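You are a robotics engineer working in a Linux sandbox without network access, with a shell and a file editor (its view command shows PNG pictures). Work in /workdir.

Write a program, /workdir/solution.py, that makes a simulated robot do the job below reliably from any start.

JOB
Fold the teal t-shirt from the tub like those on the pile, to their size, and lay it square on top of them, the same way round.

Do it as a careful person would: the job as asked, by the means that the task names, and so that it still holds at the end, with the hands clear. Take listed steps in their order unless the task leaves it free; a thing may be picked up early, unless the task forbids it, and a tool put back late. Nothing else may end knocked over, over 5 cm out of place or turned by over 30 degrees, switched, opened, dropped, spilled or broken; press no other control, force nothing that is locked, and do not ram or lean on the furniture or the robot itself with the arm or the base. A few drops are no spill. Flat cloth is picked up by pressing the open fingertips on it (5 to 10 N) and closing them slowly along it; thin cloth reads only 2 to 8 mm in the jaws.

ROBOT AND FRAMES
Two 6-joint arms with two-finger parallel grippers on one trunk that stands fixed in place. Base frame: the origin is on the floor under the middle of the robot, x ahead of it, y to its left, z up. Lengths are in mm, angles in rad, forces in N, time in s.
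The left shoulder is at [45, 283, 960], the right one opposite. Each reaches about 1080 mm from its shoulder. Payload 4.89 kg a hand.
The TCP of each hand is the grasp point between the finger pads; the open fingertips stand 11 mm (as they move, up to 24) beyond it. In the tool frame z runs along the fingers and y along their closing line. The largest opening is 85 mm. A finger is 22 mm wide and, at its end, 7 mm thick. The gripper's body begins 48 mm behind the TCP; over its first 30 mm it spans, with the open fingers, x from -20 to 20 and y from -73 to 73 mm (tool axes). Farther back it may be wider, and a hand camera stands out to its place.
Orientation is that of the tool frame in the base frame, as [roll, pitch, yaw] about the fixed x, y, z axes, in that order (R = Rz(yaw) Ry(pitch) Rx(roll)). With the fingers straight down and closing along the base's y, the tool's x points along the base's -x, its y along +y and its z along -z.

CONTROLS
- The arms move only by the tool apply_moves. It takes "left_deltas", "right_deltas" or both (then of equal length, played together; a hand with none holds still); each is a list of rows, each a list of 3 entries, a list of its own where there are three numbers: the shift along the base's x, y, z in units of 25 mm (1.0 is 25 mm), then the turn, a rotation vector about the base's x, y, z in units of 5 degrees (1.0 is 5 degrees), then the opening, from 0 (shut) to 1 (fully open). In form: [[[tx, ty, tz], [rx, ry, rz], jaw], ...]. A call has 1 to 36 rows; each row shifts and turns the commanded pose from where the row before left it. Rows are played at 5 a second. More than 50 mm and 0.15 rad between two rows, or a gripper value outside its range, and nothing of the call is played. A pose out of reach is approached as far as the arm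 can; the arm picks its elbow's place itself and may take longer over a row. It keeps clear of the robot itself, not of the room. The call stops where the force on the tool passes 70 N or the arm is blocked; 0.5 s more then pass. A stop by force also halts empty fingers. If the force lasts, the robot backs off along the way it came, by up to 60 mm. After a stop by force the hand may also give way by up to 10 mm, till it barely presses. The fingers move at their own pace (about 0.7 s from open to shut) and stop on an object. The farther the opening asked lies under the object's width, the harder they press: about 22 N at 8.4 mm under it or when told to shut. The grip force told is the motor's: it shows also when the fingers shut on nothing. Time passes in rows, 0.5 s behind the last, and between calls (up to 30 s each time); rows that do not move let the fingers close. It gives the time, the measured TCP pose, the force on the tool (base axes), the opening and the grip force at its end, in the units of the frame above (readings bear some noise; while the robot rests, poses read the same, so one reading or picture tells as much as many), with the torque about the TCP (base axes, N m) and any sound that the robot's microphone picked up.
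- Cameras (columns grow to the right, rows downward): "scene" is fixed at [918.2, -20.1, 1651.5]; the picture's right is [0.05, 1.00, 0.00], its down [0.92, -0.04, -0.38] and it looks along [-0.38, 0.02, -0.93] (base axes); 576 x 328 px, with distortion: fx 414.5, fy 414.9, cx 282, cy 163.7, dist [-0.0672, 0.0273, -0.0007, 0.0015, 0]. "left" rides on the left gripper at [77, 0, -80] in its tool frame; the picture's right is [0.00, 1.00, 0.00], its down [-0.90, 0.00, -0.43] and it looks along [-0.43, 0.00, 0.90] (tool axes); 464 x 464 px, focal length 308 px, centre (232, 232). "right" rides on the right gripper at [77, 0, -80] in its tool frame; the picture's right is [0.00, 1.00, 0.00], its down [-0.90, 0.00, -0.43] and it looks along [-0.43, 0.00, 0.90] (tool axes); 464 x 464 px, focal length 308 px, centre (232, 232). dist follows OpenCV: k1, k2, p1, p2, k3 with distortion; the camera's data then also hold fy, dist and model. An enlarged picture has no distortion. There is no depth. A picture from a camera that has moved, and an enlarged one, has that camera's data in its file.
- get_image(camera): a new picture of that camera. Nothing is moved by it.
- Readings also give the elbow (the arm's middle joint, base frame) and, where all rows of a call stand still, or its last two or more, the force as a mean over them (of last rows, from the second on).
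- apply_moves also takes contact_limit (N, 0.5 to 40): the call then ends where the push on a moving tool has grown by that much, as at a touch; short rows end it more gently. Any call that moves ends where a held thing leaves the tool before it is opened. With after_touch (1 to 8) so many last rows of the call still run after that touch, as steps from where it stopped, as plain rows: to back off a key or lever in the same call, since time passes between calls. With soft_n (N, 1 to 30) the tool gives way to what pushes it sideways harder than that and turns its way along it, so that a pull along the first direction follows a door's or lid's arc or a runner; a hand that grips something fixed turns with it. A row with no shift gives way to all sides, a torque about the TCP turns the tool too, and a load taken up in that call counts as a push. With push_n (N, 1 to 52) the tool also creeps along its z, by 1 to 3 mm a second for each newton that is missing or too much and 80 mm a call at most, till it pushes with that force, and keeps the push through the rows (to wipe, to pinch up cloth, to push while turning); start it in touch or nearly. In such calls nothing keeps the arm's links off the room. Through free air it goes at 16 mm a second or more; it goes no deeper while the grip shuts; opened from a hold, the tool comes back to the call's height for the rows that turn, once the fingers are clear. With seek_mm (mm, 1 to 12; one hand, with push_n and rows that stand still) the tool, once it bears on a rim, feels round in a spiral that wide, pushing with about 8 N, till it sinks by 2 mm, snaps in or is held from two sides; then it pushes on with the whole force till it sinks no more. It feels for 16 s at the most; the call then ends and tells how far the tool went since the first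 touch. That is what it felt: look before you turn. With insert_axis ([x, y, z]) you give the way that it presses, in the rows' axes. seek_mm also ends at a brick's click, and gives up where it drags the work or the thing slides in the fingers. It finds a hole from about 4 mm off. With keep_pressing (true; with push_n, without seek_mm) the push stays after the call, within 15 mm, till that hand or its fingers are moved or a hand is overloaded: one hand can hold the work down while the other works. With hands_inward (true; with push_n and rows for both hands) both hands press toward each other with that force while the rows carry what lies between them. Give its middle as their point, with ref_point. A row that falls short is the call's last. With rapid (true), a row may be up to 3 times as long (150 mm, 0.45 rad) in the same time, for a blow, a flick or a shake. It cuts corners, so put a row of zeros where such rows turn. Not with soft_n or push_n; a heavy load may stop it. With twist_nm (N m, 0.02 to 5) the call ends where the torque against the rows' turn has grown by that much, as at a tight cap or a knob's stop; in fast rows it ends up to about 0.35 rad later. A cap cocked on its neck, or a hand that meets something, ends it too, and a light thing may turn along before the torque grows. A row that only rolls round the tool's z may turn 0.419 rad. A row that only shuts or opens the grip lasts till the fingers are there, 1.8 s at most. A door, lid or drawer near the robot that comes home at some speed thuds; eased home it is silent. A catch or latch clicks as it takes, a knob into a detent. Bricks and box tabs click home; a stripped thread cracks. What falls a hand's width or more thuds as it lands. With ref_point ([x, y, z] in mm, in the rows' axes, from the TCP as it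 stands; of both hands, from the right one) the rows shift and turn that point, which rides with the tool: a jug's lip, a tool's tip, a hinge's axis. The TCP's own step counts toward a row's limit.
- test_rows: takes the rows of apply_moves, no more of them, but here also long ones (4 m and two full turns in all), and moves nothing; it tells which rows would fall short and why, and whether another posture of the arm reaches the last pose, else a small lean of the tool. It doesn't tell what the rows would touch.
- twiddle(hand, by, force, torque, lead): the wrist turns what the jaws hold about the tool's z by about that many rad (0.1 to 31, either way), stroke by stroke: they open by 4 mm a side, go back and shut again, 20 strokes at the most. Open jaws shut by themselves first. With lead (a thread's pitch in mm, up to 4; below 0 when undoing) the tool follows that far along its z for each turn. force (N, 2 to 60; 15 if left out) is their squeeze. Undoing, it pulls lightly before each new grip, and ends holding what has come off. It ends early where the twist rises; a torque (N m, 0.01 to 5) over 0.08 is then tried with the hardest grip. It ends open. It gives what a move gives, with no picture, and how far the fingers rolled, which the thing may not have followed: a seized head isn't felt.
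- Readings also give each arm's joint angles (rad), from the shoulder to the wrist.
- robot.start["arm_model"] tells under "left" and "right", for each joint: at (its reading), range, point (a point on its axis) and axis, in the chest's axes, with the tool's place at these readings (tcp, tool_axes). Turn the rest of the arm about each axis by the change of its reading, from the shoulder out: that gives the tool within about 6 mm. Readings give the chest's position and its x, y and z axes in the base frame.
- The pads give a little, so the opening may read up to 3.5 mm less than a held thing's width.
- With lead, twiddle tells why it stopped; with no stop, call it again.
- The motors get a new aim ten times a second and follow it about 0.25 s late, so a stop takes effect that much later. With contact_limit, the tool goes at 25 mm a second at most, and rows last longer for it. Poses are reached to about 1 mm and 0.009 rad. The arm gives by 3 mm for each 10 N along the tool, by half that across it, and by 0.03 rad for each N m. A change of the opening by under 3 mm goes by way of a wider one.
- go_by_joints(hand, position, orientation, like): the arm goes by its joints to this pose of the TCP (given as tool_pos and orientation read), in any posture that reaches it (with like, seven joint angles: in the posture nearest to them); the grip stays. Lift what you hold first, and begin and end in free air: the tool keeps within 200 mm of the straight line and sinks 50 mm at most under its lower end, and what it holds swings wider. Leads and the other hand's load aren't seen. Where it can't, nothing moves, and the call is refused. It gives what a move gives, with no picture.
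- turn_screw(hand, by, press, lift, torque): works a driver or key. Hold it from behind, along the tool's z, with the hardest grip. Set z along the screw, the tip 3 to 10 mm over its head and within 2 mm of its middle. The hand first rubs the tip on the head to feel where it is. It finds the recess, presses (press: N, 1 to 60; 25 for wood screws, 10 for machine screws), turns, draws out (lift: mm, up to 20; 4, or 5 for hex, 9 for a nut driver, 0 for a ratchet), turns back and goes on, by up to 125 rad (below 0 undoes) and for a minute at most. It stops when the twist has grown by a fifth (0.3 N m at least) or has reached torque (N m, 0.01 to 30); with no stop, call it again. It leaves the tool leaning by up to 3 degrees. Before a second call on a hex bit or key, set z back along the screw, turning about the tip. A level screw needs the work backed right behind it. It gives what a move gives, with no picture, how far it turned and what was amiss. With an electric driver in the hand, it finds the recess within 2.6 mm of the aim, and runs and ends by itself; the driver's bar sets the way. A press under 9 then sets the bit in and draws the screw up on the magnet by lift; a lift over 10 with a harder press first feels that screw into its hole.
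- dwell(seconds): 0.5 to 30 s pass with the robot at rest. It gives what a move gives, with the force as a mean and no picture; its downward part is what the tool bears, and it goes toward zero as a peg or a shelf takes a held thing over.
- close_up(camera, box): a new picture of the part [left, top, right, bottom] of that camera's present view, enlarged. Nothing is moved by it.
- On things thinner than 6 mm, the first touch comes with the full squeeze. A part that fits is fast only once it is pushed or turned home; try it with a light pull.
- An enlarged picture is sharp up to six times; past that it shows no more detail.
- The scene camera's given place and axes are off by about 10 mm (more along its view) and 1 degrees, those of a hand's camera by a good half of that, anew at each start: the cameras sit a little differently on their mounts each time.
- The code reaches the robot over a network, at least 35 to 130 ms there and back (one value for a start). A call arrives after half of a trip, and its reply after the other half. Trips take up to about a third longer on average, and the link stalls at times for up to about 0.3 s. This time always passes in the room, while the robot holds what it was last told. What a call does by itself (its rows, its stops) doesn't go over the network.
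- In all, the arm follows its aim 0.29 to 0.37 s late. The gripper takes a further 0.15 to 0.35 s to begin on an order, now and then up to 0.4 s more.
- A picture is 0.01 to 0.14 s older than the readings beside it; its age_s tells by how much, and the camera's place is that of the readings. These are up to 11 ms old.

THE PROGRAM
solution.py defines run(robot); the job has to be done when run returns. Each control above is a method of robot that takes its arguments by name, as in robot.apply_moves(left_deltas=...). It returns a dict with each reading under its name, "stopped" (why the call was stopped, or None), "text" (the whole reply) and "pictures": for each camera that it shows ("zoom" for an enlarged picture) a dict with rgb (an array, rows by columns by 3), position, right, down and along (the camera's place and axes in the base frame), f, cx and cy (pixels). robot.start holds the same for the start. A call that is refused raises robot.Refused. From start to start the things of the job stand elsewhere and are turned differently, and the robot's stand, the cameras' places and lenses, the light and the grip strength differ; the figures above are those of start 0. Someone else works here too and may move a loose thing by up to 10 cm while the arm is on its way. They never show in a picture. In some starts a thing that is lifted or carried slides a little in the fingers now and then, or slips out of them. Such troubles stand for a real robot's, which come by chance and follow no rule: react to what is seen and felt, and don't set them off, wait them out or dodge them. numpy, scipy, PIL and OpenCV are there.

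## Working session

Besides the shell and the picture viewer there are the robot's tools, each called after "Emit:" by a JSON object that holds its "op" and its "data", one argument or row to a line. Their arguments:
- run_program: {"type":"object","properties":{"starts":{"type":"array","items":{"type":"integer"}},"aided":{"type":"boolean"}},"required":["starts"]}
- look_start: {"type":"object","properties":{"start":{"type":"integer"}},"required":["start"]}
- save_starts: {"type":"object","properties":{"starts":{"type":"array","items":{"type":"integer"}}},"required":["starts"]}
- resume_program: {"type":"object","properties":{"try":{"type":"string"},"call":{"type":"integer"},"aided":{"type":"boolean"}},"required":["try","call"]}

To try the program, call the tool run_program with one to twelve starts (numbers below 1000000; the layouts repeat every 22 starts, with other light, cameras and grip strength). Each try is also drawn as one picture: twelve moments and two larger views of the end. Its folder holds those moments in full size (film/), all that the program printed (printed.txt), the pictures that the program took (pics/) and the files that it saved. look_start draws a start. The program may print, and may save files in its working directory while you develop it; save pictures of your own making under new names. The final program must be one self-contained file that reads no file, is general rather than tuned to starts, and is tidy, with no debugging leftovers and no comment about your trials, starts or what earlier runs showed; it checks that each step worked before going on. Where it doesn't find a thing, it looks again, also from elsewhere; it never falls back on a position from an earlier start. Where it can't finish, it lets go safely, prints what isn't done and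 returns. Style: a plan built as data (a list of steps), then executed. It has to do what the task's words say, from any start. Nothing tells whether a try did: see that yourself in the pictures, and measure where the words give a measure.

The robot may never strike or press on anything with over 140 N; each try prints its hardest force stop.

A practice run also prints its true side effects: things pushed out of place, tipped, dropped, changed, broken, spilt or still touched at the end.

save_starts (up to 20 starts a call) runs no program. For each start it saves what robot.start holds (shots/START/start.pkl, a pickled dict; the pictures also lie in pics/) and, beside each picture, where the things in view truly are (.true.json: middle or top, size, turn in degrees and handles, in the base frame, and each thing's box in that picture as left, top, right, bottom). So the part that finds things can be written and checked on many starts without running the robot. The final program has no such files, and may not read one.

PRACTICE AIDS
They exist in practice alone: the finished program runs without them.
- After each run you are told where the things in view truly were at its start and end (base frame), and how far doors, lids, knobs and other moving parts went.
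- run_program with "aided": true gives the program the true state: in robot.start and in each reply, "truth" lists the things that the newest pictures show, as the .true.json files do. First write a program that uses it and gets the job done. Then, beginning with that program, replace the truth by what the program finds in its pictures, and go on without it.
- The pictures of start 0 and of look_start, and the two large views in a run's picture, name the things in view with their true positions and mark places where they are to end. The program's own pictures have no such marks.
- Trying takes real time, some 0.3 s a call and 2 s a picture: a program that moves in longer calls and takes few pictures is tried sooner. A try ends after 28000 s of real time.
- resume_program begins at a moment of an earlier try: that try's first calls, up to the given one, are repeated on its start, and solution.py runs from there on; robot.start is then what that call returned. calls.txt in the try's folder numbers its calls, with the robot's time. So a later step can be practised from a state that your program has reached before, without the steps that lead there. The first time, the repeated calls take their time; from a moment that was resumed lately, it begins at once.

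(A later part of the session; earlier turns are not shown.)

```bash
cd /workdir; cat src/a_arms.py src/b_sight.py
```

```text
"""Unfold a crumpled t-shirt, fold it like those on the pile and lay it on top of them."""
import cv2
import numpy as np
from scipy import ndimage
from scipy.optimize import least_squares
from scipy.spatial.transform import Rotation

LEFT, RIGHT = "left", "right"
ARM_FOOT = {LEFT: np.array([60.0, 420.0, 960.0]), RIGHT: np.array([60.0, -420.0, 960.0])}
UPPER_ARM, FOREARM, WRIST_STEP, ARM_SIDESTEP, TOOL_LENGTH = 425.0, 392.0, 100.0, 134.0, 242.0
SHUT_TIPS = 24.0            # how far the shut fingertips stand beyond the TCP
BRISK, CARRY, GENTLE = 95.0, 48.0, 25.0     # mm a row
STILL = [[0, 0, 0], [0, 0, 0]]
TUB_HEIGHT = 70.0


class Trouble(Exception):
    """A step did not work."""


def unit(v):
    v = np.asarray(v, float)
    return v / np.linalg.norm(v)


def heading(degrees):
    return np.array([np.cos(np.radians(degrees)), np.sin(np.radians(degrees))])


def bearing(v):
    return float(np.degrees(np.arctan2(v[1], v[0])))


def left_of(v):
    return np.array([-v[1], v[0]])


def nearest_turn(angle, to, period=360.0):
    return to + (angle - to + period / 2) % period - period / 2


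# ---------------------------------------------------------------- arms
# A pose is [x, y, z, yaw, lean_x, lean_y]: the fingers point down, are turned by yaw and
# then lean by so many degrees toward x and y. The hand's camera sits behind the yaw's heading.

def pose(xy, z, yaw, lean=(0.0, 0.0)):
    return np.array([xy[0], xy[1], z, yaw, lean[0], lean[1]], float)


def tool_turn(p):
    lean = Rotation.from_rotvec([p[5], -p[4], 0], degrees=True)
    return lean * Rotation.from_euler("z", p[3], degrees=True) * Rotation.from_euler("y", np.pi)


def outward(hand, xy):
    return unit(np.asarray(xy[:2]) - ARM_FOOT[hand][:2])


def stretch(hand, p):
    """The share of its full length to which the arm must stretch for this pose."""
    fingers = tool_turn(p).apply([0, 0, 1])
    wrist = p[:3] - TOOL_LENGTH * fingers - ARM_FOOT[hand]
    radius = np.hypot(*wrist[:2])
    if radius < 1.2 * ARM_SIDESTEP:
        return 0.0
    sidestep = np.degrees(np.arcsin(ARM_SIDESTEP / radius)) * (1 if hand == LEFT else -1)
    plane = heading(bearing(wrist) + sidestep)
    pitch = np.arctan2(fingers[:2] @ plane, -fingers[2])
    out = wrist[:2] @ plane - WRIST_STEP * np.cos(pitch)
    up = wrist[2] - WRIST_STEP * np.sin(pitch)
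    return np.hypot(max(out, 0), up) / (UPPER_ARM + FOREARM)


def in_reach(hand, p):
    return 0.2 < stretch(hand, p) < 0.975


def leant_into_reach(hand, p):
    """The pose with as much lean added as the arm needs to get there."""
    way = outward(hand, p) * (1 if stretch(hand, p) > 0.5 else -1)
    p = p.copy()
    while not in_reach(hand, p) and np.hypot(*p[4:]) < 75:
        p[4:] += way
    return p


def wrist_yaw(hand, xy, yaw, period=360.0):
    """Of the equal yaws, the one nearest the middle of the wrist's range."""
    return nearest_turn(yaw, bearing(outward(hand, xy)) + (12 if hand == LEFT else -12), period)


def eased(n):
    """Speeds for n rows that start softly and end more softly still."""
    return np.minimum(np.arange(1, n + 1) / 2, np.arange(n, 0, -1) ** 1.5 / 5).clip(0, 1)


def raised(p, by):
    return p + np.array([0, 0, by, 0, 0, 0])


def tips_at(xy, z, yaw, lean=(0.0, 0.0)):
    """The pose that puts the shut fingertips at a point."""
    p = pose(xy, z, yaw, lean)
    p[:3] -= SHUT_TIPS * tool_turn(p).apply([0, 0, 1])
    return p


def pinch_pose(hand, xy, z, closing, slant=0.0, period=180):
    """A pose with both fingertips on the surface, closing as near to the given bearing as the
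    arm can. It leans only about the closing line, by slant toward the arm's reach or more."""
    for turn in (0, 15, -15, 30, -30, 45, -45, 60, -60, 75, -75, 90):
        yaw = wrist_yaw(hand, xy, closing + 90 + turn, period)
        away = heading(yaw) * np.sign(heading(yaw) @ outward(hand, xy))
        for lean in sorted(range(-24, 33, 4), key=lambda v: abs(v - slant)):
            p = tips_at(xy, z, yaw, away * lean)
            if in_reach(hand, p) and in_reach(hand, raised(p, 70)):
                return p
    raise Trouble(f"the {hand} hand cannot reach the cloth")


class Arms:
    """Moves the hands along paths of poses and keeps the newest readings."""

    def __init__(self, robot):
        self.robot = robot
        self.now = robot.start
        self.jaw = {h: min(1.0, self.now[h + "_width"] / 85.0) for h in (LEFT, RIGHT)}

    def at(self, hand):
        xyz = np.array(self.now[hand + "_tool_pos"], float)
        turn = Rotation.from_euler("xyz", self.now[hand + "_orientation"])
        fingers = turn.apply([0, 0, 1])
        lean = fingers[:2] / max(1e-9, np.hypot(*fingers[:2])) * np.degrees(np.arccos(min(1, -fingers[2])))
        rest = (tool_turn(pose(xyz, 0, 0, lean)).inv() * turn).as_rotvec(degrees=True)
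        return pose(xyz, xyz[2], wrist_yaw(hand, xyz, -rest[2]), lean)

    def width(self, hand):
        return self.now[hand + "_width"]

    def play(self, rows, **options):
        for first in range(0, len(next(iter(rows.values()))), 36):
            part = {h: r[first:first + 36] for h, r in rows.items()}
            self.now = self.robot.apply_moves(**{h + "_deltas": r for h, r in part.items()}, **options)
            self.jaw.update({h: r[-1][2] for h, r in part.items()})
            if self.now["stopped"]:
                break
        return self.now["stopped"]

    def move(self, paths, pace=CARRY, jaw=None, release=None, rest=0, **options):
        """Takes each hand through its poses, all in step, easing in and out. jaw sets openings on
        the way. release opens hands that far before they start, and keeps it for the first leg."""
        release = release or {}
        jaw = {**self.jaw, **release, **(jaw or {})}
        count = max(len(p) for p in paths.values())
        ways = {h: np.array([self.at(h)] + [leant_into_reach(h, q) for q in p + p[-1:] * (count - len(p))])
                for h, p in paths.items()}
        per_row = np.array([pace] * 3 + [7.5 * max(1.0, pace / CARRY)] * 3)
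        cost = np.full(count, 1e-3)
        for way in ways.values():
            legs = np.diff(way, axis=0) / per_row
            cost = np.maximum(cost, np.linalg.norm(legs.reshape(count, 2, 3), axis=2).max(axis=1))
        marks = np.r_[0, np.cumsum(cost)]
        n = int(marks[-1]) + 2
        while eased(n).sum() < marks[-1]:
            n += 1
        times = np.r_[0, np.cumsum(eased(n))] / eased(n).sum() * marks[-1]
        rows = {}
        for hand, way in ways.items():
            steps = np.stack([np.interp(times, marks, column) for column in way.T], axis=1)
            turns = [tool_turn(p) for p in steps]
            early = float(release.get(hand, jaw[hand]))
            rows[hand] = [STILL + [early]] * bool(release) + [
                [((steps[i + 1, :3] - steps[i, :3]) / 25).tolist(),
                 ((turns[i + 1] * turns[i].inv()).as_rotvec(degrees=True) / 5).tolist(),
                 early if times[i] < marks[1] and count > 1 else float(jaw[hand])]
                for i in range(n)] + [STILL + [float(jaw[hand])]] * rest
        if pace > CARRY:
            options["rapid"] = True
        return self.play(rows, **options)

    def set_jaws(self, jaw):
        return self.play({h: [STILL + [float(j)]] * 2 for h, j in jaw.items()})


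# ---------------------------------------------------------------- pictures

CAMERA_IN_TOOL = np.array([77.0, 0.0, -80.0])
CLEAR_RAY = np.array([-0.2, 0.0, 0.98])     # the middle of what the fingers leave free, in tool axes


def look_pose(hand, xy, z, height, yaw):
    """A pose from which the hand's camera, so high over z, has xy in the clear part of its view."""
    for lean in range(-8, 50, 2):
        p = pose(xy, z, wrist_yaw(hand, xy, yaw), heading(yaw) * min(lean, 0) + outward(hand, xy) * max(lean, 0))
        turn = tool_turn(p)
        ray = turn.apply(CLEAR_RAY)
        p[:3] += ray * height / ray[2] - turn.apply(CAMERA_IN_TOOL)
        if in_reach(hand, p):
            break
    return p


class View:
    """A hand camera's picture. mount is the camera's small turn (degrees) and shift on its bracket."""

    def __init__(self, picture, mount):
        self.rgb = np.ascontiguousarray(picture["rgb"])
        self.f, self.middle = picture["f"], np.array([picture["cx"], picture["cy"]]) - 0.5
        self.told_axes = np.stack([picture["right"], picture["down"], picture["along"]], axis=1)
        self.told_place = np.array(picture["position"], float)
        self.mount = mount
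        rows, columns = np.indices(self.rgb.shape[:2]) / len(self.rgb)
        self.clear = ((rows < 0.58) | (abs(columns - 0.5) < 0.22)) & (rows < 0.95)
        self.features = None

    def placed(self, mount):
        return (self.told_place + self.told_axes @ mount[3:],
                self.told_axes @ Rotation.from_rotvec(mount[:3], degrees=True).as_matrix())

    def pixels(self, points):
        place, axes = self.placed(self.mount)
        local = (points - place) @ axes
        return (self.f * local[..., :2] / np.maximum(local[..., 2:], 1e-3) + self.middle).clip(-1e4, 1e4)

    def find_features(self):
        if self.features is None:
            sift = cv2.SIFT_create(1500, contrastThreshold=0.008)
            spots, looks = sift.detectAndCompute(cv2.cvtColor(self.rgb, cv2.COLOR_RGB2GRAY), self.clear.astype(np.uint8))
            pixels = np.array([s.pt for s in spots]).reshape(-1, 2) - 0.25
            self.features = np.c_[(pixels - self.middle) / self.f, np.ones(len(pixels))], looks
        return self.features


def calibrate(views, mount):
    """Fits one camera's mount so that the views' rays meet, and gives the points where they do."""
    pairs = []
    for i, one in enumerate(views):
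        for j, other in enumerate(views[:i]):
            (rays_a, looks_a), (rays_b, looks_b) = one.find_features(), other.find_features()
            if len(rays_a) > 1 and len(rays_b) > 1 and (one.mount is mount or other.mount is mount):
                pairs += [(i, j, *rays_a[best.queryIdx], *rays_b[best.trainIdx])
                          for best, second in cv2.BFMatcher().knnMatch(looks_a, looks_b, k=2)
                          if best.distance < 0.8 * second.distance]
    if len(pairs) < 60:
        raise Trouble("the pictures show too little in common")

    def meet(trial, pairs):
        places, axes = map(np.array, zip(*[v.placed(trial if v.mount is mount else v.mount) for v in views]))
        i, j = pairs[:, :2].astype(int).T
        a, b = np.einsum("nij,nj->ni", axes[i], pairs[:, 2:5]), np.einsum("nij,nj->ni", axes[j], pairs[:, 5:])
        normal, base = np.cross(a, b), places[j] - places[i]
        size = (normal ** 2).sum(axis=1) + 1e-12
        along = (np.cross(base, b) * normal).sum(axis=1) / size
        return (base * normal).sum(axis=1) / np.sqrt(size), places[i] + a * along[:, None]

    pairs = np.array(pairs)
    miss, points = meet(np.zeros(6), pairs)
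    pairs = pairs[(abs(miss) < 25) & (points[:, 2] > 400) & (points[:, 2] < 1000)]
    likely = np.array([0.6, 0.6, 0.6, 5, 5, 5])
    mount[:] = least_squares(lambda m: np.r_[meet(m, pairs)[0], m / likely], np.zeros(6), loss="cauchy", f_scale=1.5).x
    miss, points = meet(mount, pairs)
    return points[abs(miss) < 1.5]


def tint(rgb):
    """Red and blue against green, as logarithms: the same in light and shade."""
    level = np.log(np.asarray(rgb, np.float32) + 3)
    return level[..., [0, 2]] - level[..., [1]]


class Chart:
    """A level plane seen from straight above, in cells of so many mm."""

    def __init__(self, low, high, z, cell):
        self.low, self.cell, self.z = np.array(low, float), cell, z
        self.xy = self.low + cell * np.stack(np.indices(np.ceil((np.array(high) - self.low) / cell).astype(int)), axis=-1)

    def draw(self, view):
        """The view's colours on the plane, and which cells it sees."""
        pixels = view.pixels(np.dstack([self.xy, np.full(self.xy.shape[:2], self.z)])).astype(np.float32)
        rgb = cv2.remap(cv2.GaussianBlur(view.rgb, (0, 0), 0.6), pixels, None, cv2.INTER_LINEAR)
        return rgb, cv2.remap(view.clear.astype(np.uint8), pixels, None, cv2.INTER_NEAREST) > 0

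    def outline(self, mask):
        rings = cv2.findContours(mask.astype(np.uint8), cv2.RETR_EXTERNAL, cv2.CHAIN_APPROX_NONE)[0]
        return self.low + self.cell * max(rings, key=len)[:, 0, ::-1]

    def area(self, mask):
        return mask.sum() * self.cell ** 2

    def value(self, grid, points):
        cells = (np.asarray(points, float) - self.low) / self.cell
        return ndimage.map_coordinates(grid.astype(np.float32), np.moveaxis(np.atleast_2d(cells), -1, 0), order=1)


def disc(radius):
    return cv2.getStructuringElement(cv2.MORPH_ELLIPSE, (2 * radius + 1, 2 * radius + 1))


def opened(mask, radius):
    return cv2.morphologyEx(mask.astype(np.uint8), cv2.MORPH_OPEN, disc(radius)) > 0


def closed(mask, radius):
    return cv2.morphologyEx(mask.astype(np.uint8), cv2.MORPH_CLOSE, disc(radius)) > 0


def largest(mask):
    labels, count = ndimage.label(mask)
    if not count:
        return mask
    return ndimage.binary_fill_holes(labels == 1 + np.argmax(np.bincount(labels.ravel())[1:]))


def hull_of(mask):
    hull = np.zeros(mask.shape, np.uint8)
    if mask.any():
        cv2.fillConvexPoly(hull, cv2.convexHull(np.argwhere(mask)[:, ::-1].astype(np.int32)), 1)
    return hull > 0
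```

```bash
cd /workdir; cat src/c_table.py src/d_cloth.py
```

```text
def is_teal(rgb):
    red, blue = np.moveaxis(tint(rgb), -1, 0)
    return (red < -0.3) & (blue > -0.35) & (blue < 0.2)


def is_red(rgb):
    red, blue = np.moveaxis(tint(rgb), -1, 0)
    return (red > 0.6) & (blue > -0.45)


def warmth(rgb):
    return -np.diff(tint(rgb), axis=-1)[..., 0]


class Box:
    """A rectangle on the table: its middle, the unit vector along it, its length and its width."""

    def __init__(self, middle, way, length, width):
        self.middle, self.way, self.length, self.width = np.array(middle, float), unit(way), length, width

    def point(self, along, across=0.0):
        return self.middle + along * self.way + across * left_of(self.way)

    def local(self, points):
        return (np.asarray(points) - self.middle) @ np.stack([self.way, left_of(self.way)], axis=1)


def box_round(outline, way):
    """The rectangle that fits an outline's four sides, with its length about along way."""
    turn = nearest_turn(cv2.minAreaRect(outline.astype(np.float32))[2], bearing(way), 90)
    box = Box(outline.mean(axis=0), heading(turn), 0, 0)
    for _ in range(3):
        local = box.local(outline)
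        low, high = np.percentile(local, [3, 97], axis=0)
        local -= (low + high) / 2
        half, places, slopes = (high - low) / 2, np.zeros((2, 2)), []
        for axis in (0, 1):
            for k, sign in enumerate((-1, 1)):
                side = local[(sign * local[:, axis] > half[axis] / 2) & (abs(local[:, 1 - axis]) < 0.8 * half[1 - axis])]
                if len(side) < 5:
                    raise Trouble("an outline has no four sides")
                places[axis, k] = np.median(side[:, axis])
                slopes.append(np.polyfit(side[:, 1 - axis], side[:, axis], 1)[0] * (1 if axis else -1))
        turn += np.degrees(np.arctan(np.median(slopes)))
        box = Box(box.point(*((low + high) / 2 + places.mean(axis=1))), heading(turn), *(places[:, 1] - places[:, 0]))
    return box


class Table:
    """The table as the first views show it: its height and edges, and about where things are on it."""

    def __init__(self, views, points):
        heights = np.arange(400.0, 1000.0)
        self.z = heights[np.exp(-((points[:, 2:] - heights) / 4) ** 2).sum(axis=0).argmax()]
        self.chart = chart = Chart((100, -600), (1300, 1600), self.z, 5)
        drawn = [chart.draw(v) for v in views]
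        seen = np.sum([sees for _, sees in drawn], axis=0)
        colours = np.concatenate([rgb[sees] for rgb, sees in drawn])
        warm = warmth(colours[~is_red(colours)])
        self.wood = np.median(warm[warm > (np.percentile(warm, 10) + np.percentile(warm, 90)) / 2])

        def share(test):
            return np.sum([test(rgb) & sees for rgb, sees in drawn], axis=0) / np.maximum(seen, 1)

        self.bare = share(self.is_wood) > 0.49
        top = largest(opened(self.bare | (share(is_red) > 0.5), 4))
        if chart.area(top) < 3e5:
            raise Trouble("the table was not found")
        x, y = np.where(top[..., None], chart.xy, np.nan).transpose(2, 0, 1)
        columns, rows = top.sum(axis=0) > 40, top.sum(axis=1) > 40
        self.low = np.array([np.median(np.nanmin(x[:, columns], axis=0)), np.percentile(np.nanmin(y[rows], axis=1), 30)])
        self.high = np.array([np.percentile(np.nanmax(x[:, columns], axis=0), 70), np.median(np.nanmax(y[rows], axis=1))])
        on = self.holds(chart.xy, 5)
        teal, red = on & (share(is_teal) > 0.5), on & (share(is_red) > 0.5)
        pale = on & (share(self.is_pale) > 0.5)
        blobs = {"shirt": largest(opened(teal, 1)), "pile": largest(opened(red, 1)), "tub": largest(opened(pale, 9))}
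        self.places = {name: chart.xy[blob].mean(axis=0) for name, blob in blobs.items() if chart.area(blob) > 8000}
        movable = cv2.dilate((blobs["shirt"] | blobs["tub"]).astype(np.uint8), disc(14)) > 0
        self.taken = opened(on & (seen > 0) & ~self.bare & ~movable, 2)

    def is_wood(self, rgb):
        return (warmth(rgb) > self.wood - 0.26) & ~is_red(rgb)

    def is_pale(self, rgb):
        return (warmth(rgb) <= self.wood - 0.26) & (warmth(rgb) > self.wood - 0.72) & ~is_teal(rgb)

    def holds(self, xy, margin=0.0):
        return ((xy > self.low + margin) & (xy < self.high - margin)).all(axis=-1)


def find_tub(table, view, near, way):
    """The tub's rim, from a view above it."""
    chart = Chart(near - 320, near + 320, table.z + TUB_HEIGHT, 2)
    rgb, sees = chart.draw(view)
    eye = view.placed(view.mount)[0]
    behind = eye[:2] + (chart.xy - eye[:2]) * (eye[2] - table.z) / (eye[2] - chart.z)
    rim = largest(opened(table.is_pale(rgb) & sees & table.holds(behind, 10), 10))
    if chart.area(rim) < 20000:
        raise Trouble("the tub was not found")
    return box_round(chart.outline(rim), way)


def find_pile(table, views, points, near):
    """The pile's top: a box that runs toward the collar, and its height."""
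    above = points[(np.linalg.norm(points[:, :2] - near, axis=1) < 90) & (points[:, 2] > table.z + 5), 2]
    if len(above) < 8:
        raise Trouble("the pile's height was not found")
    chart = Chart(near - 260, near + 260, np.median(above), 1.5)
    drawn = [chart.draw(v) for v in views]
    red = np.all([closed(is_red(rgb), 3) | ~sees for rgb, sees in drawn], axis=0) & np.any([s for _, s in drawn], axis=0)
    top = hull_of(largest(closed(opened(red, 1), 16)))
    if chart.area(top) < 20000:
        raise Trouble("the pile was not found")
    rgb, sees = drawn[-1]
    printed = chart.xy[sees & ndimage.binary_erosion(top, iterations=6) & (tint(rgb)[..., 0] < 0.4)]
    if len(printed) < 50:
        raise Trouble("the print on the pile was not found")
    return box_round(chart.outline(top), chart.xy[top].mean(axis=0) - printed.mean(axis=0)), chart.z


BODY_WIDTH, BODY_LENGTH = 320.0, 440.0      # a rough guide to tell the hem's end from the others


class Cloth:
    """The teal shirt as one view shows it."""

    def __init__(self, view, near, z):
        self.chart = chart = Chart(near - 480, near + 480, z, 2)
        self.rgb, sees = chart.draw(view)
        teal = opened(is_teal(self.rgb) & sees, 1)
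        self.mask = largest(closed(teal, 4))
        self.area = chart.area(self.mask)
        self.found = self.area > 6000
        if self.found:
            self.whole = not (cv2.dilate(self.mask.astype(np.uint8), disc(3)).astype(bool) & ~sees).any()
            self.outline = chart.outline(self.mask)
            self.points = chart.xy[::2, ::2][self.mask[::2, ::2]]
            self.middle = self.points.mean(axis=0)
            self.printed = chart.xy[opened(self.mask & (tint(self.rgb)[..., 0] > -0.2), 1)]
            self.shows_print = len(self.printed) * chart.cell ** 2 > 500

    def tip(self, end, depth=30.0):
        """Where to pinch the tip of the cloth at a point of its outline, and the closing's bearing."""
        distance = np.linalg.norm(self.points - end, axis=1)
        inward = unit(self.points[distance < 2 * depth].mean(axis=0) - end)
        return self.points[distance < depth].mean(axis=0), bearing(inward) + 90

    def end_toward(self, way):
        return self.outline[np.argmax(self.outline @ way)]


class Body:
    """The shirt's body, found by its square lower end. frame starts at the hem and runs to the collar."""

    def __init__(self, cloth):
        best = (-np.inf,)
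        for turn in range(0, 360, 3):
            along, across = Box(cloth.middle, heading(turn), 0, 0).local(cloth.points).T
            hem = np.percentile(along, 0.7) - 2
            lower = along < hem + 190
            right, left = np.percentile(across[lower], [0.7, 99.3]) + [-2, 2]
            fill = lower.sum() * 16 / (190 * (left - right))
            best = max(best, (fill - max(0, abs((left - right) / BODY_WIDTH - 1) - 0.04), turn, hem, (left + right) / 2))
        self.score, turn, hem, middle = best
        frame = Box(Box(cloth.middle, heading(turn), 0, 0).point(hem, middle), heading(turn), 0, 0)
        for _ in range(2):
            along, across = frame.local(cloth.outline).T
            sides = [(along > 35) & (along < 200) & (sign * across > 0) for sign in (-1, 1)]
            if min(side.sum() for side in sides) < 10:
                break
            (slope_r, right), (slope_l, left) = [np.polyfit(along[side], across[side], 1) for side in sides]
            bottom = along[(along < 80) & (abs(across) < 0.4 * (left - right))]
            frame = Box(frame.point(np.median(bottom) if len(bottom) else 0, (left + right) / 2),
                        heading(bearing(frame.way) + np.degrees(slope_r + slope_l) / 2), 0,
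                        left - right + 110 * (slope_l - slope_r))
        along, across = frame.local(cloth.outline).T
        self.corners = {sign: cloth.outline[np.argmax(np.where(along < 130, sign * across - along, -np.inf))]
                        for sign in (-1, 1)}
        along, across = frame.local(cloth.points).T
        frame.length = np.percentile(along, 99.5) + 4
        self.frame = frame
        self.sleeves = {sign: cloth.points[(sign * across > frame.width / 2 + 14) & (along > 0.4 * frame.length)]
                        for sign in (-1, 1)}
```

```bash
cd /workdir; cat src/e_job.py src/dev.py src/x_unfold.py
```

```text
# ---------------------------------------------------------------- the job

SURVEY = [((620, 0), -90), ((620, 650), -90), ((560, 400), 0), ((620, 300), 90), ((620, 1000), 90)]
SURVEY_LEVEL, SURVEY_HEIGHT = 750.0, 650.0
WORK_BEARING = -5.0         # the shirt is laid along this line, which both arms can follow


class Job:
    def __init__(self, robot):
        self.robot, self.arms = robot, Arms(robot)
        self.mounts = {LEFT: np.zeros(6), RIGHT: np.zeros(6)}
        self.holding = set()

    # ------------------------------------------------------------ looking

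    def picture(self, hand):
        return View(self.robot.get_image(camera=hand)["pictures"][hand], self.mounts[hand])

    def look(self, xy, z, height, yaw, hand=LEFT, release=(), opening=0.45):
        """Takes a picture from above a point; hands in release let go first and draw back."""
        paths = {h: [raised(self.arms.at(h), 90)] if self.arms.at(h)[2] < z + 150 else [] for h in {hand, *release}}
        paths[hand].append(look_pose(hand, xy, z, height, yaw))
        if hand == LEFT and RIGHT in release:
            paths[RIGHT].append(self.standby)
        self.holding -= set(release)
        self.arms.move(paths, BRISK, jaw={hand: 1.0}, release={h: opening for h in release})
        return self.picture(hand)

    def see_shirt(self, near=None, z=None, height=620.0, yaw=WORK_BEARING, **options):
        near = self.work.middle if near is None else near
        z = self.table.z if z is None else z
        cloth = Cloth(self.look(near, z, height, yaw, **options), near, z + 4)
        if not cloth.found:
            raise Trouble("the shirt is not in view")
        return cloth

    def survey(self):
        arms, views = self.arms, []
        aside = pose((430, min(arms.at(RIGHT)[1], -330)), 1120, 0)
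        arms.move({RIGHT: [aside], LEFT: [pose(arms.at(LEFT), 1200, 0)]}, BRISK, jaw={LEFT: 1, RIGHT: 1})
        views = [self.look(xy, SURVEY_LEVEL, SURVEY_HEIGHT, yaw) for xy, yaw in SURVEY]
        self.table = table = Table(views, calibrate(views, self.mounts[LEFT]))
        self.work = Box((max(table.low[0] + 250, 520, 520 + 0.2 * table.low[1]), table.low[1] + 285), heading(WORK_BEARING), 0, 0)
        self.standby = pose((430, table.low[1] - 260), table.z + 360, 30)
        near = table.places["pile"]
        close = [self.look(near, table.z + 40, 400, bearing(outward(LEFT, near)) + turn) for turn in (75, -75)]
        points = calibrate(views + close, self.mounts[LEFT])
        self.table = table = Table(views, points)
        self.pile, self.pile_z = find_pile(table, close, points, near)
        between = (table.places["shirt"] + table.places["tub"]) / 2
        others = [self.look(between, table.z, 450, yaw, RIGHT) for yaw in (100, -10)]
        calibrate(views + others, self.mounts[RIGHT])
        arms.move({RIGHT: [self.standby]}, BRISK)

    # ------------------------------------------------------------ the tub

    def see_tub(self, near, turn):
        view = self.look(near, self.table.z + TUB_HEIGHT, 420, bearing(outward(LEFT, near)))
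        tub = find_tub(self.table, view, near, heading(turn))
        if tub.width > tub.length:
            tub = Box(tub.middle, heading(nearest_turn(bearing(tub.way) + 90, turn, 180)), tub.width, tub.length)
        return tub, Cloth(view, near, self.table.z + 20)

    def slide_tub(self, tub, cloth, routes):
        """Takes the tub by a long wall and slides it along the handiest route of middles and bearings."""
        z, options = self.table.z + TUB_HEIGHT - 20, []
        for route in routes:
            boxes = [tub] + [Box(middle, heading(turn), 0, 0) for middle, turn in route]
            turns = [bearing(b.way) for b in boxes]
            yaw = wrist_yaw(LEFT, route[0][0], (turns[0] + turns[-1]) / 2, 180) - (turns[0] + turns[-1]) / 2
            for along in (0, -45, 45):
                for across in (tub.width / 2 - 3, 3 - tub.width / 2):
                    path = [pose(b.point(along, across), z, yaw + turn) for b, turn in zip(boxes, turns)]
                    spare = min(min(0.97 - stretch(LEFT, p), stretch(LEFT, p) - 0.24, 0.02) for p in path)
                    crowded = cloth.found and np.linalg.norm(cloth.points - path[0][:2], axis=1).min() < 55
                    cost = crowded - spare + abs(along) * 1e-4 + abs(turns[-1] - turns[0]) * 1e-5 + path[-1][0] * 1e-5
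                    options.append((cost, path, turns[-1]))
        _, path, turn = min(options, key=lambda o: o[0])
        self.arms.move({LEFT: [raised(path[0], 120), raised(path[0], 55)]}, BRISK, jaw={LEFT: 0.55})
        self.arms.move({LEFT: path[:1]}, GENTLE, contact_limit=8)
        self.arms.set_jaws({LEFT: 0})
        self.arms.move({LEFT: path[1:]}, 40)
        self.arms.move({LEFT: [raised(self.arms.at(LEFT), 100)]}, release={LEFT: 0.4})
        return turn

    def park_tub(self):
        table = self.table
        self.tub_home, cloth = self.see_tub(table.places["tub"], 0)
        tub = self.tub_home
        x = min(table.high[0] - tub.width / 2 - 25, 910 + tub.width / 2)
        beside = table.chart.xy[table.taken & (table.chart.xy[..., 0] > x - tub.width / 2 - 20)][:, 1]
        y = min(table.low[1] + 750, *beside[beside > table.low[1] + 450]) - tub.length / 2 - 30
        self.tub_bend, self.tub_park = np.array([tub.middle[0] + 80, y - 50]), np.array([x, y])
        routes = [[(self.tub_bend, turn / 2), (self.tub_park - (60, 0), turn), (self.tub_park, turn)] for turn in (-90, 90)]
        self.tub_turn = self.slide_tub(tub, cloth, routes)

    def return_tub(self):
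        tub, cloth = self.see_tub(self.tub_park, self.tub_turn)
        self.slide_tub(tub, cloth, [[(self.tub_park - (60, 0), self.tub_turn), (self.tub_bend, self.tub_turn / 2),
                                     (self.tub_home.middle, bearing(self.tub_home.way))]])

    # ------------------------------------------------------------ handling cloth

    def pinch(self, spots, z=None, opening=0.5, force=7, **options):
        """Presses the open fingertips on the cloth and closes them; spots: hand -> (xy, closing)."""
        z = self.table.z if z is None else z
        poses = {h: pinch_pose(h, xy, z, closing, **options) for h, (xy, closing) in spots.items()}
        self.arms.move({h: [raised(p, 130), raised(p, 50)] for h, p in poses.items()}, BRISK, jaw={h: opening for h in poses})
        self.arms.move({h: [raised(p, 8)] for h, p in poses.items()})
        jaws = [opening] * 2 + list(np.linspace(opening, 0, 5)[1:]) + [0]
        self.arms.play({h: [STILL + [float(j)] for j in jaws] for h in poses}, push_n=force)
        self.holding |= set(poses)
        self.check_hold()

    def check_hold(self):
        for hand in self.holding:
            if self.arms.width(hand) < 0.9:
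                raise Trouble(f"the {hand} hand has no cloth")

    def carry(self, paths, pace=CARRY, **options):
        stopped = self.arms.move(paths, pace, **options)
        self.check_hold()
        return stopped

    def trail(self):
        """Lets the shirt hang from the left hand and draws it out along the table; gives the line."""
        z = self.table.z
        start, end = self.table.low + (160, 140), self.table.low + (400, 680)
        start[0] = max(start[0], 380)
        yaw = wrist_yaw(LEFT, end, bearing(end - start), 180)
        self.carry({LEFT: [raised(self.arms.at(LEFT), 200), tips_at(start, z + 530, yaw),
                           tips_at(start + 0.95 * (end - start), z + 50, yaw), tips_at(end, z + 14, yaw)]})
        return start, end

    def lay(self, way, span, depth):
        """Lifts the shirt with both hands, pulls the held edge straight and lays it along the work line."""
        arms, work, z = self.arms, self.work, self.table.z
        sides = {LEFT: 1, RIGHT: -1}
        yaws = {h: wrist_yaw(h, work.middle, nearest_turn(WORK_BEARING + 90, arms.at(h)[3], 180)) for h in sides}

        def hold(along, height, half):
            return {h: tips_at(work.point(along, s * half + max(0, half - 215)), z + height, yaws[h],
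                               -s * (25 + height / 30) * left_of(work.way)) for h, s in sides.items()}

        first, last = -240 * way, (depth - 210) * way
        start = hold(first, depth + 25, span / 2)
        self.carry({h: [raised(arms.at(h), 150), start[h]] for h in sides})
        apart = {h: arms.at(h) for h in sides}
        for h, s in sides.items():
            apart[h][:2] += s * left_of(work.way) * (520 - span) / 2
        self.carry({h: [apart[h]] for h in sides}, 12, contact_limit=3)
        tips = {h: arms.at(h)[:3] + SHUT_TIPS * tool_turn(arms.at(h)).apply([0, 0, 1]) for h in sides}
        span = np.linalg.norm(tips[LEFT] - tips[RIGHT]) - 14
        stations = [hold(first + 20 * way, depth + 5, span / 2), hold(last - 30 * way, 55, span / 2), hold(last, 14, span / 2)]
        self.carry({h: [station[h] for station in stations] for h in sides})
        return span

    def turn_over(self, spots, ends, drop=10.0, lean=26.0, arc=0.75, **options):
        """Pinches the cloth and takes it over a fold to the ends, where the hands still hold it."""
        self.pinch(spots, **options)
        paths = {}
        for hand, (xy, _) in spots.items():
            p, end = self.arms.at(hand), np.asarray(ends[hand])
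            radius, back = np.linalg.norm(end - xy) / 2, unit(xy - end)
            paths[hand] = [tips_at((xy + end) / 2 + back * radius * np.cos(a),
                                   self.table.z + drop * a / np.pi + arc * radius * np.sin(a),
                                   p[3], p[4:] + back * lean * a / np.pi) for a in np.linspace(0, np.pi, 7)[1:]]
        self.carry(paths, 36)

# ---------------------------------------------------------------- development only
import time, pickle, traceback
T0=time.time()
def log(*a):
    with open('log.txt','a') as f: print(*a,file=f)
class Spy:
    def __init__(s,robot):
        s.r=robot; s.start=robot.start; s.Refused=robot.Refused; s.n=0; s.truth=robot.start.get('truth')
    def shirt(s):
        for t in s.truth or []:
            if 'shirt' in t['name']: return t
    def tub(s):
        for t in s.truth or []:
            if 'tub' in t['name']: return t
    def sb(s):
        t=s.shirt()
        return '' if t is None else str((np.array(t['own_corners']+[t['neck']],int).tolist(),int(t['top_z']),t['lies_open'])).replace(' ','')
    def apply_moves(s,**kw):
        r=s.r.apply_moves(**kw); s.n+=1; s.truth=r.get('truth') or s.truth
        hs=[h for h in('left','right') if h+'_deltas' in kw]
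        extra=[l[:150] for l in r['text'].split('\n')[1:] if ': [' not in l and '_width' not in l and 'grasp_f' not in l and not l.startswith('t: ')]
        log(f"#{s.n} t={r['t']} real={time.time()-T0:.0f} n={len(kw[hs[0]+'_deltas'])}",*[k for k in kw if 'deltas' not in k and k!='rapid'],*[f"{h[0]}={np.round(r[h+'_tool_pos']).astype(int).tolist()} F={np.round(r[h+'_force']).astype(int).tolist()} w={r[h+'_width']}".replace(', ',',') for h in hs],(r['stopped'] or '')[:60],*extra,s.sb())
        return r
    def get_image(s,camera):
        r=s.r.get_image(camera=camera); s.n+=1; s.truth=r.get('truth') or s.truth; log(f'#{s.n} pic {camera}'); return r
    def close_up(s,camera,box):
        r=s.r.close_up(camera=camera,box=box); s.n+=1; s.truth=r.get('truth') or s.truth; log(f'#{s.n} zoom {camera}'); return r

POS={0: [589.8, 225.3, 1105.8], 1: [602.6, 201.7, 1040.3], 2: [536.4, 163.0, 1105.2], 3: [628.3, 174.5, 1070.3], 4: [594.2, 372.1, 1064.0], 5: [494.7, 430.7, 1089.5], 6: [622.2, 210.0, 1104.7], 7: [577.0, 420.2, 1087.1], 8: [570.7, 548.6, 1089.4], 9: [570.9, 311.9, 1012.9], 10: [639.9, 365.2, 1043.6], 11: [557.5, 318.2, 1062.0], 12: [488.9, 488.7, 1046.4], 13: [584.3, 327.6, 1095.8], 14: [506.2, 332.2, 1028.2], 15: [509.2, 234.2, 1095.6], 16: [652.2, 300.2, 1031.6], 17: [542.2, 142.6, 1069.4], 18: [511.4, 230.0, 1107.8], 19: [557.8, 54.7, 1069.7], 20: [532.6, 174.7, 1103.3], 21: [526.3, 323.5, 1019.4], 22: [673.8, 333.4, 1078.9], 23: [611.2, 199.0, 1024.4]}
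def which(robot): return min(POS,key=lambda k:np.linalg.norm(np.array(POS[k])-robot.start['left_tool_pos']))
def tell(b,c): log('BODY score',round(b.score,2),'W',round(b.frame.width),'L',round(b.frame.length),'way',round(bearing(b.frame.way)),'area',round(c.area),'print',c.shows_print,'sleeves',[len(v)*16 for v in b.sleeves.values()])
def run(robot):
    k=which(robot); robot=Spy(robot); j=Job(robot); log(k)
    try: experiment(j,k,[0,1,3,5,7,8,9,12,13,19,20,21,k].index(k))
    except Exception: log(traceback.format_exc())
def experiment(j,k,i):
    j.survey(); j.park_tub(); T=j.table; W=j.work
    log('mounts',j.mounts,T.z,T.low)
    c=j.see_shirt(T.places['shirt'],height=480)
    ok=T.holds(c.outline,30); r=np.linalg.norm(c.outline-c.middle,axis=1)
    pick=[]
    for n in range(3):
        e=c.outline[np.argmax(np.where(ok,r,0))]; pick.append(e); ok&=np.linalg.norm(c.outline-e,axis=1)>70
    log('picks',np.round(pick).tolist(),i%3)
    j.pinch({LEFT:c.tip(pick[i%3])})
    s,e=j.trail()
    c=j.see_shirt((s+e)/2,release=[LEFT])
    j.pinch({LEFT:c.tip(c.end_toward(s-e))})
    s,e=j.trail()
    c=j.see_shirt(e+unit(s-e)*440,height=430,yaw=bearing(e-s),hand=RIGHT)
    j.pinch({RIGHT:c.tip(c.end_toward(s-e))})
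    span=np.linalg.norm(j.arms.at(LEFT)-j.arms.at(RIGHT),axis=0) if 0 else np.linalg.norm((j.arms.at(LEFT)-j.arms.at(RIGHT))[:2])
    log('span',span,j.lay(1,span-40,380))
    c=j.see_shirt(release=[LEFT]); log('area',c.area)
    j.pinch({LEFT:c.tip(c.end_toward(-W.way))})
    log('span',j.lay(1,340,420))
    c=j.see_shirt(release=[LEFT,RIGHT]); b=Body(c); tell(b,c)
    for rep in range(2):
        if b.score<.65: return
        rank=lambda s:W.local(b.corners[s])@[-.5,1]
        sl=max((-1,1),key=rank); F=b.frame; spots={}
        for h,s in((LEFT,sl),(RIGHT,-sl)):
            spots[h]=c.tip(b.corners[s]) if i%2 else (b.corners[s]+F.way*17-s*left_of(F.way)*17,bearing(F.way))
        way=-sl*(-1 if c.shows_print else 1)
        j.pinch(spots); log('way',way,'span',j.lay(way,np.linalg.norm(spots[LEFT][0]-spots[RIGHT][0])-35,435))
        c=j.see_shirt(release=[LEFT,RIGHT]); b=Body(c); tell(b,c); F=b.frame
        if b.score>.85 and not c.shows_print: break
    else: return
    half=j.pile.width/2; ax=bearing(F.way); v=(i//2)%2
    for n,s in enumerate((-1,1)):
        P=F.local(b.sleeves[s])
        if len(P)<60: continue
        t=s*P[:,1]; q=P[t>F.width/2+.45*(t.max()-F.width/2)].mean(0)
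        j.turn_over({LEFT:(F.point(*q),ax+90*v)},{LEFT:F.point(q[0],s*(2*half+6)-q[1])},drop=12+4*n)
        j.arms.move({LEFT:[raised(j.arms.at(LEFT),70)]},release={LEFT:.35}); j.holding.clear()
    c=j.see_shirt(); al,ac=F.local(c.outline).T
    for s in(-1,1):
        q=F.local(c.outline[np.argmax(np.where(al<130,s*ac-al,-1e9))])+[20,-s*14]; log('corner',q)
        j.turn_over({LEFT:(F.point(*q),ax+90*v)},{LEFT:F.point(q[0],s*(2*half+6)-q[1])},arc=1,opening=.4)
        j.arms.move({LEFT:[raised(j.arms.at(LEFT),70)]},release={LEFT:.35}); j.holding.clear()
    c=j.see_shirt(); S=box_round(c.outline,F.way); log('strip',S.length,S.width)
    d=-1 if (i//4)%2 else 1   # 1: hem goes over
    j.turn_over({LEFT:(S.point(-d*(S.length/2-22)),bearing(S.way))},{LEFT:S.point(d*(S.length/2-26))},drop=18,arc=.7,lean=25)
    c=j.see_shirt(S.point(d*110),height=480,release=[LEFT]); B=box_round(c.outline,S.way*d); log('packet',B.length,B.width)
    P=j.pile; L=B.length-24
    turn=bearing(P.way)-bearing(B.way)+(180 if d==1 else 0)
    j.pinch({LEFT:(B.point(B.length/2-24),bearing(P.way)-turn)},opening=.55,period=360)
    p=j.arms.at(LEFT)
    yaw=wrist_yaw(LEFT,P.middle,p[3]+turn); log('yaws',p[3],yaw)
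    top=j.pile_z
    j.carry({LEFT:[tips_at(B.point(0),T.z+L*.8,p[3]),tips_at(B.point(-B.length/2+30),top+L+40,p[3]),tips_at(P.point(-P.length/2-10),top+L+40,yaw)]},rest=2)
    j.picture(LEFT)
    j.carry({LEFT:[tips_at(P.point(-P.length/2+10),top+L,yaw),tips_at(P.point(-P.length/2+L*.55),top+L*.62,yaw),tips_at(P.point(P.length/2-45),top+55,yaw),tips_at(P.point(P.length/2-24),top+12,yaw)]},30)
    c=j.see_shirt(P.middle,top,height=420,yaw=bearing(outward(LEFT,P.middle)),release=[LEFT]); B=box_round(c.outline,P.way)
    log('final',B.length,B.width,P.local(B.middle),bearing(B.way)-bearing(P.way))
    j.return_tub()
```

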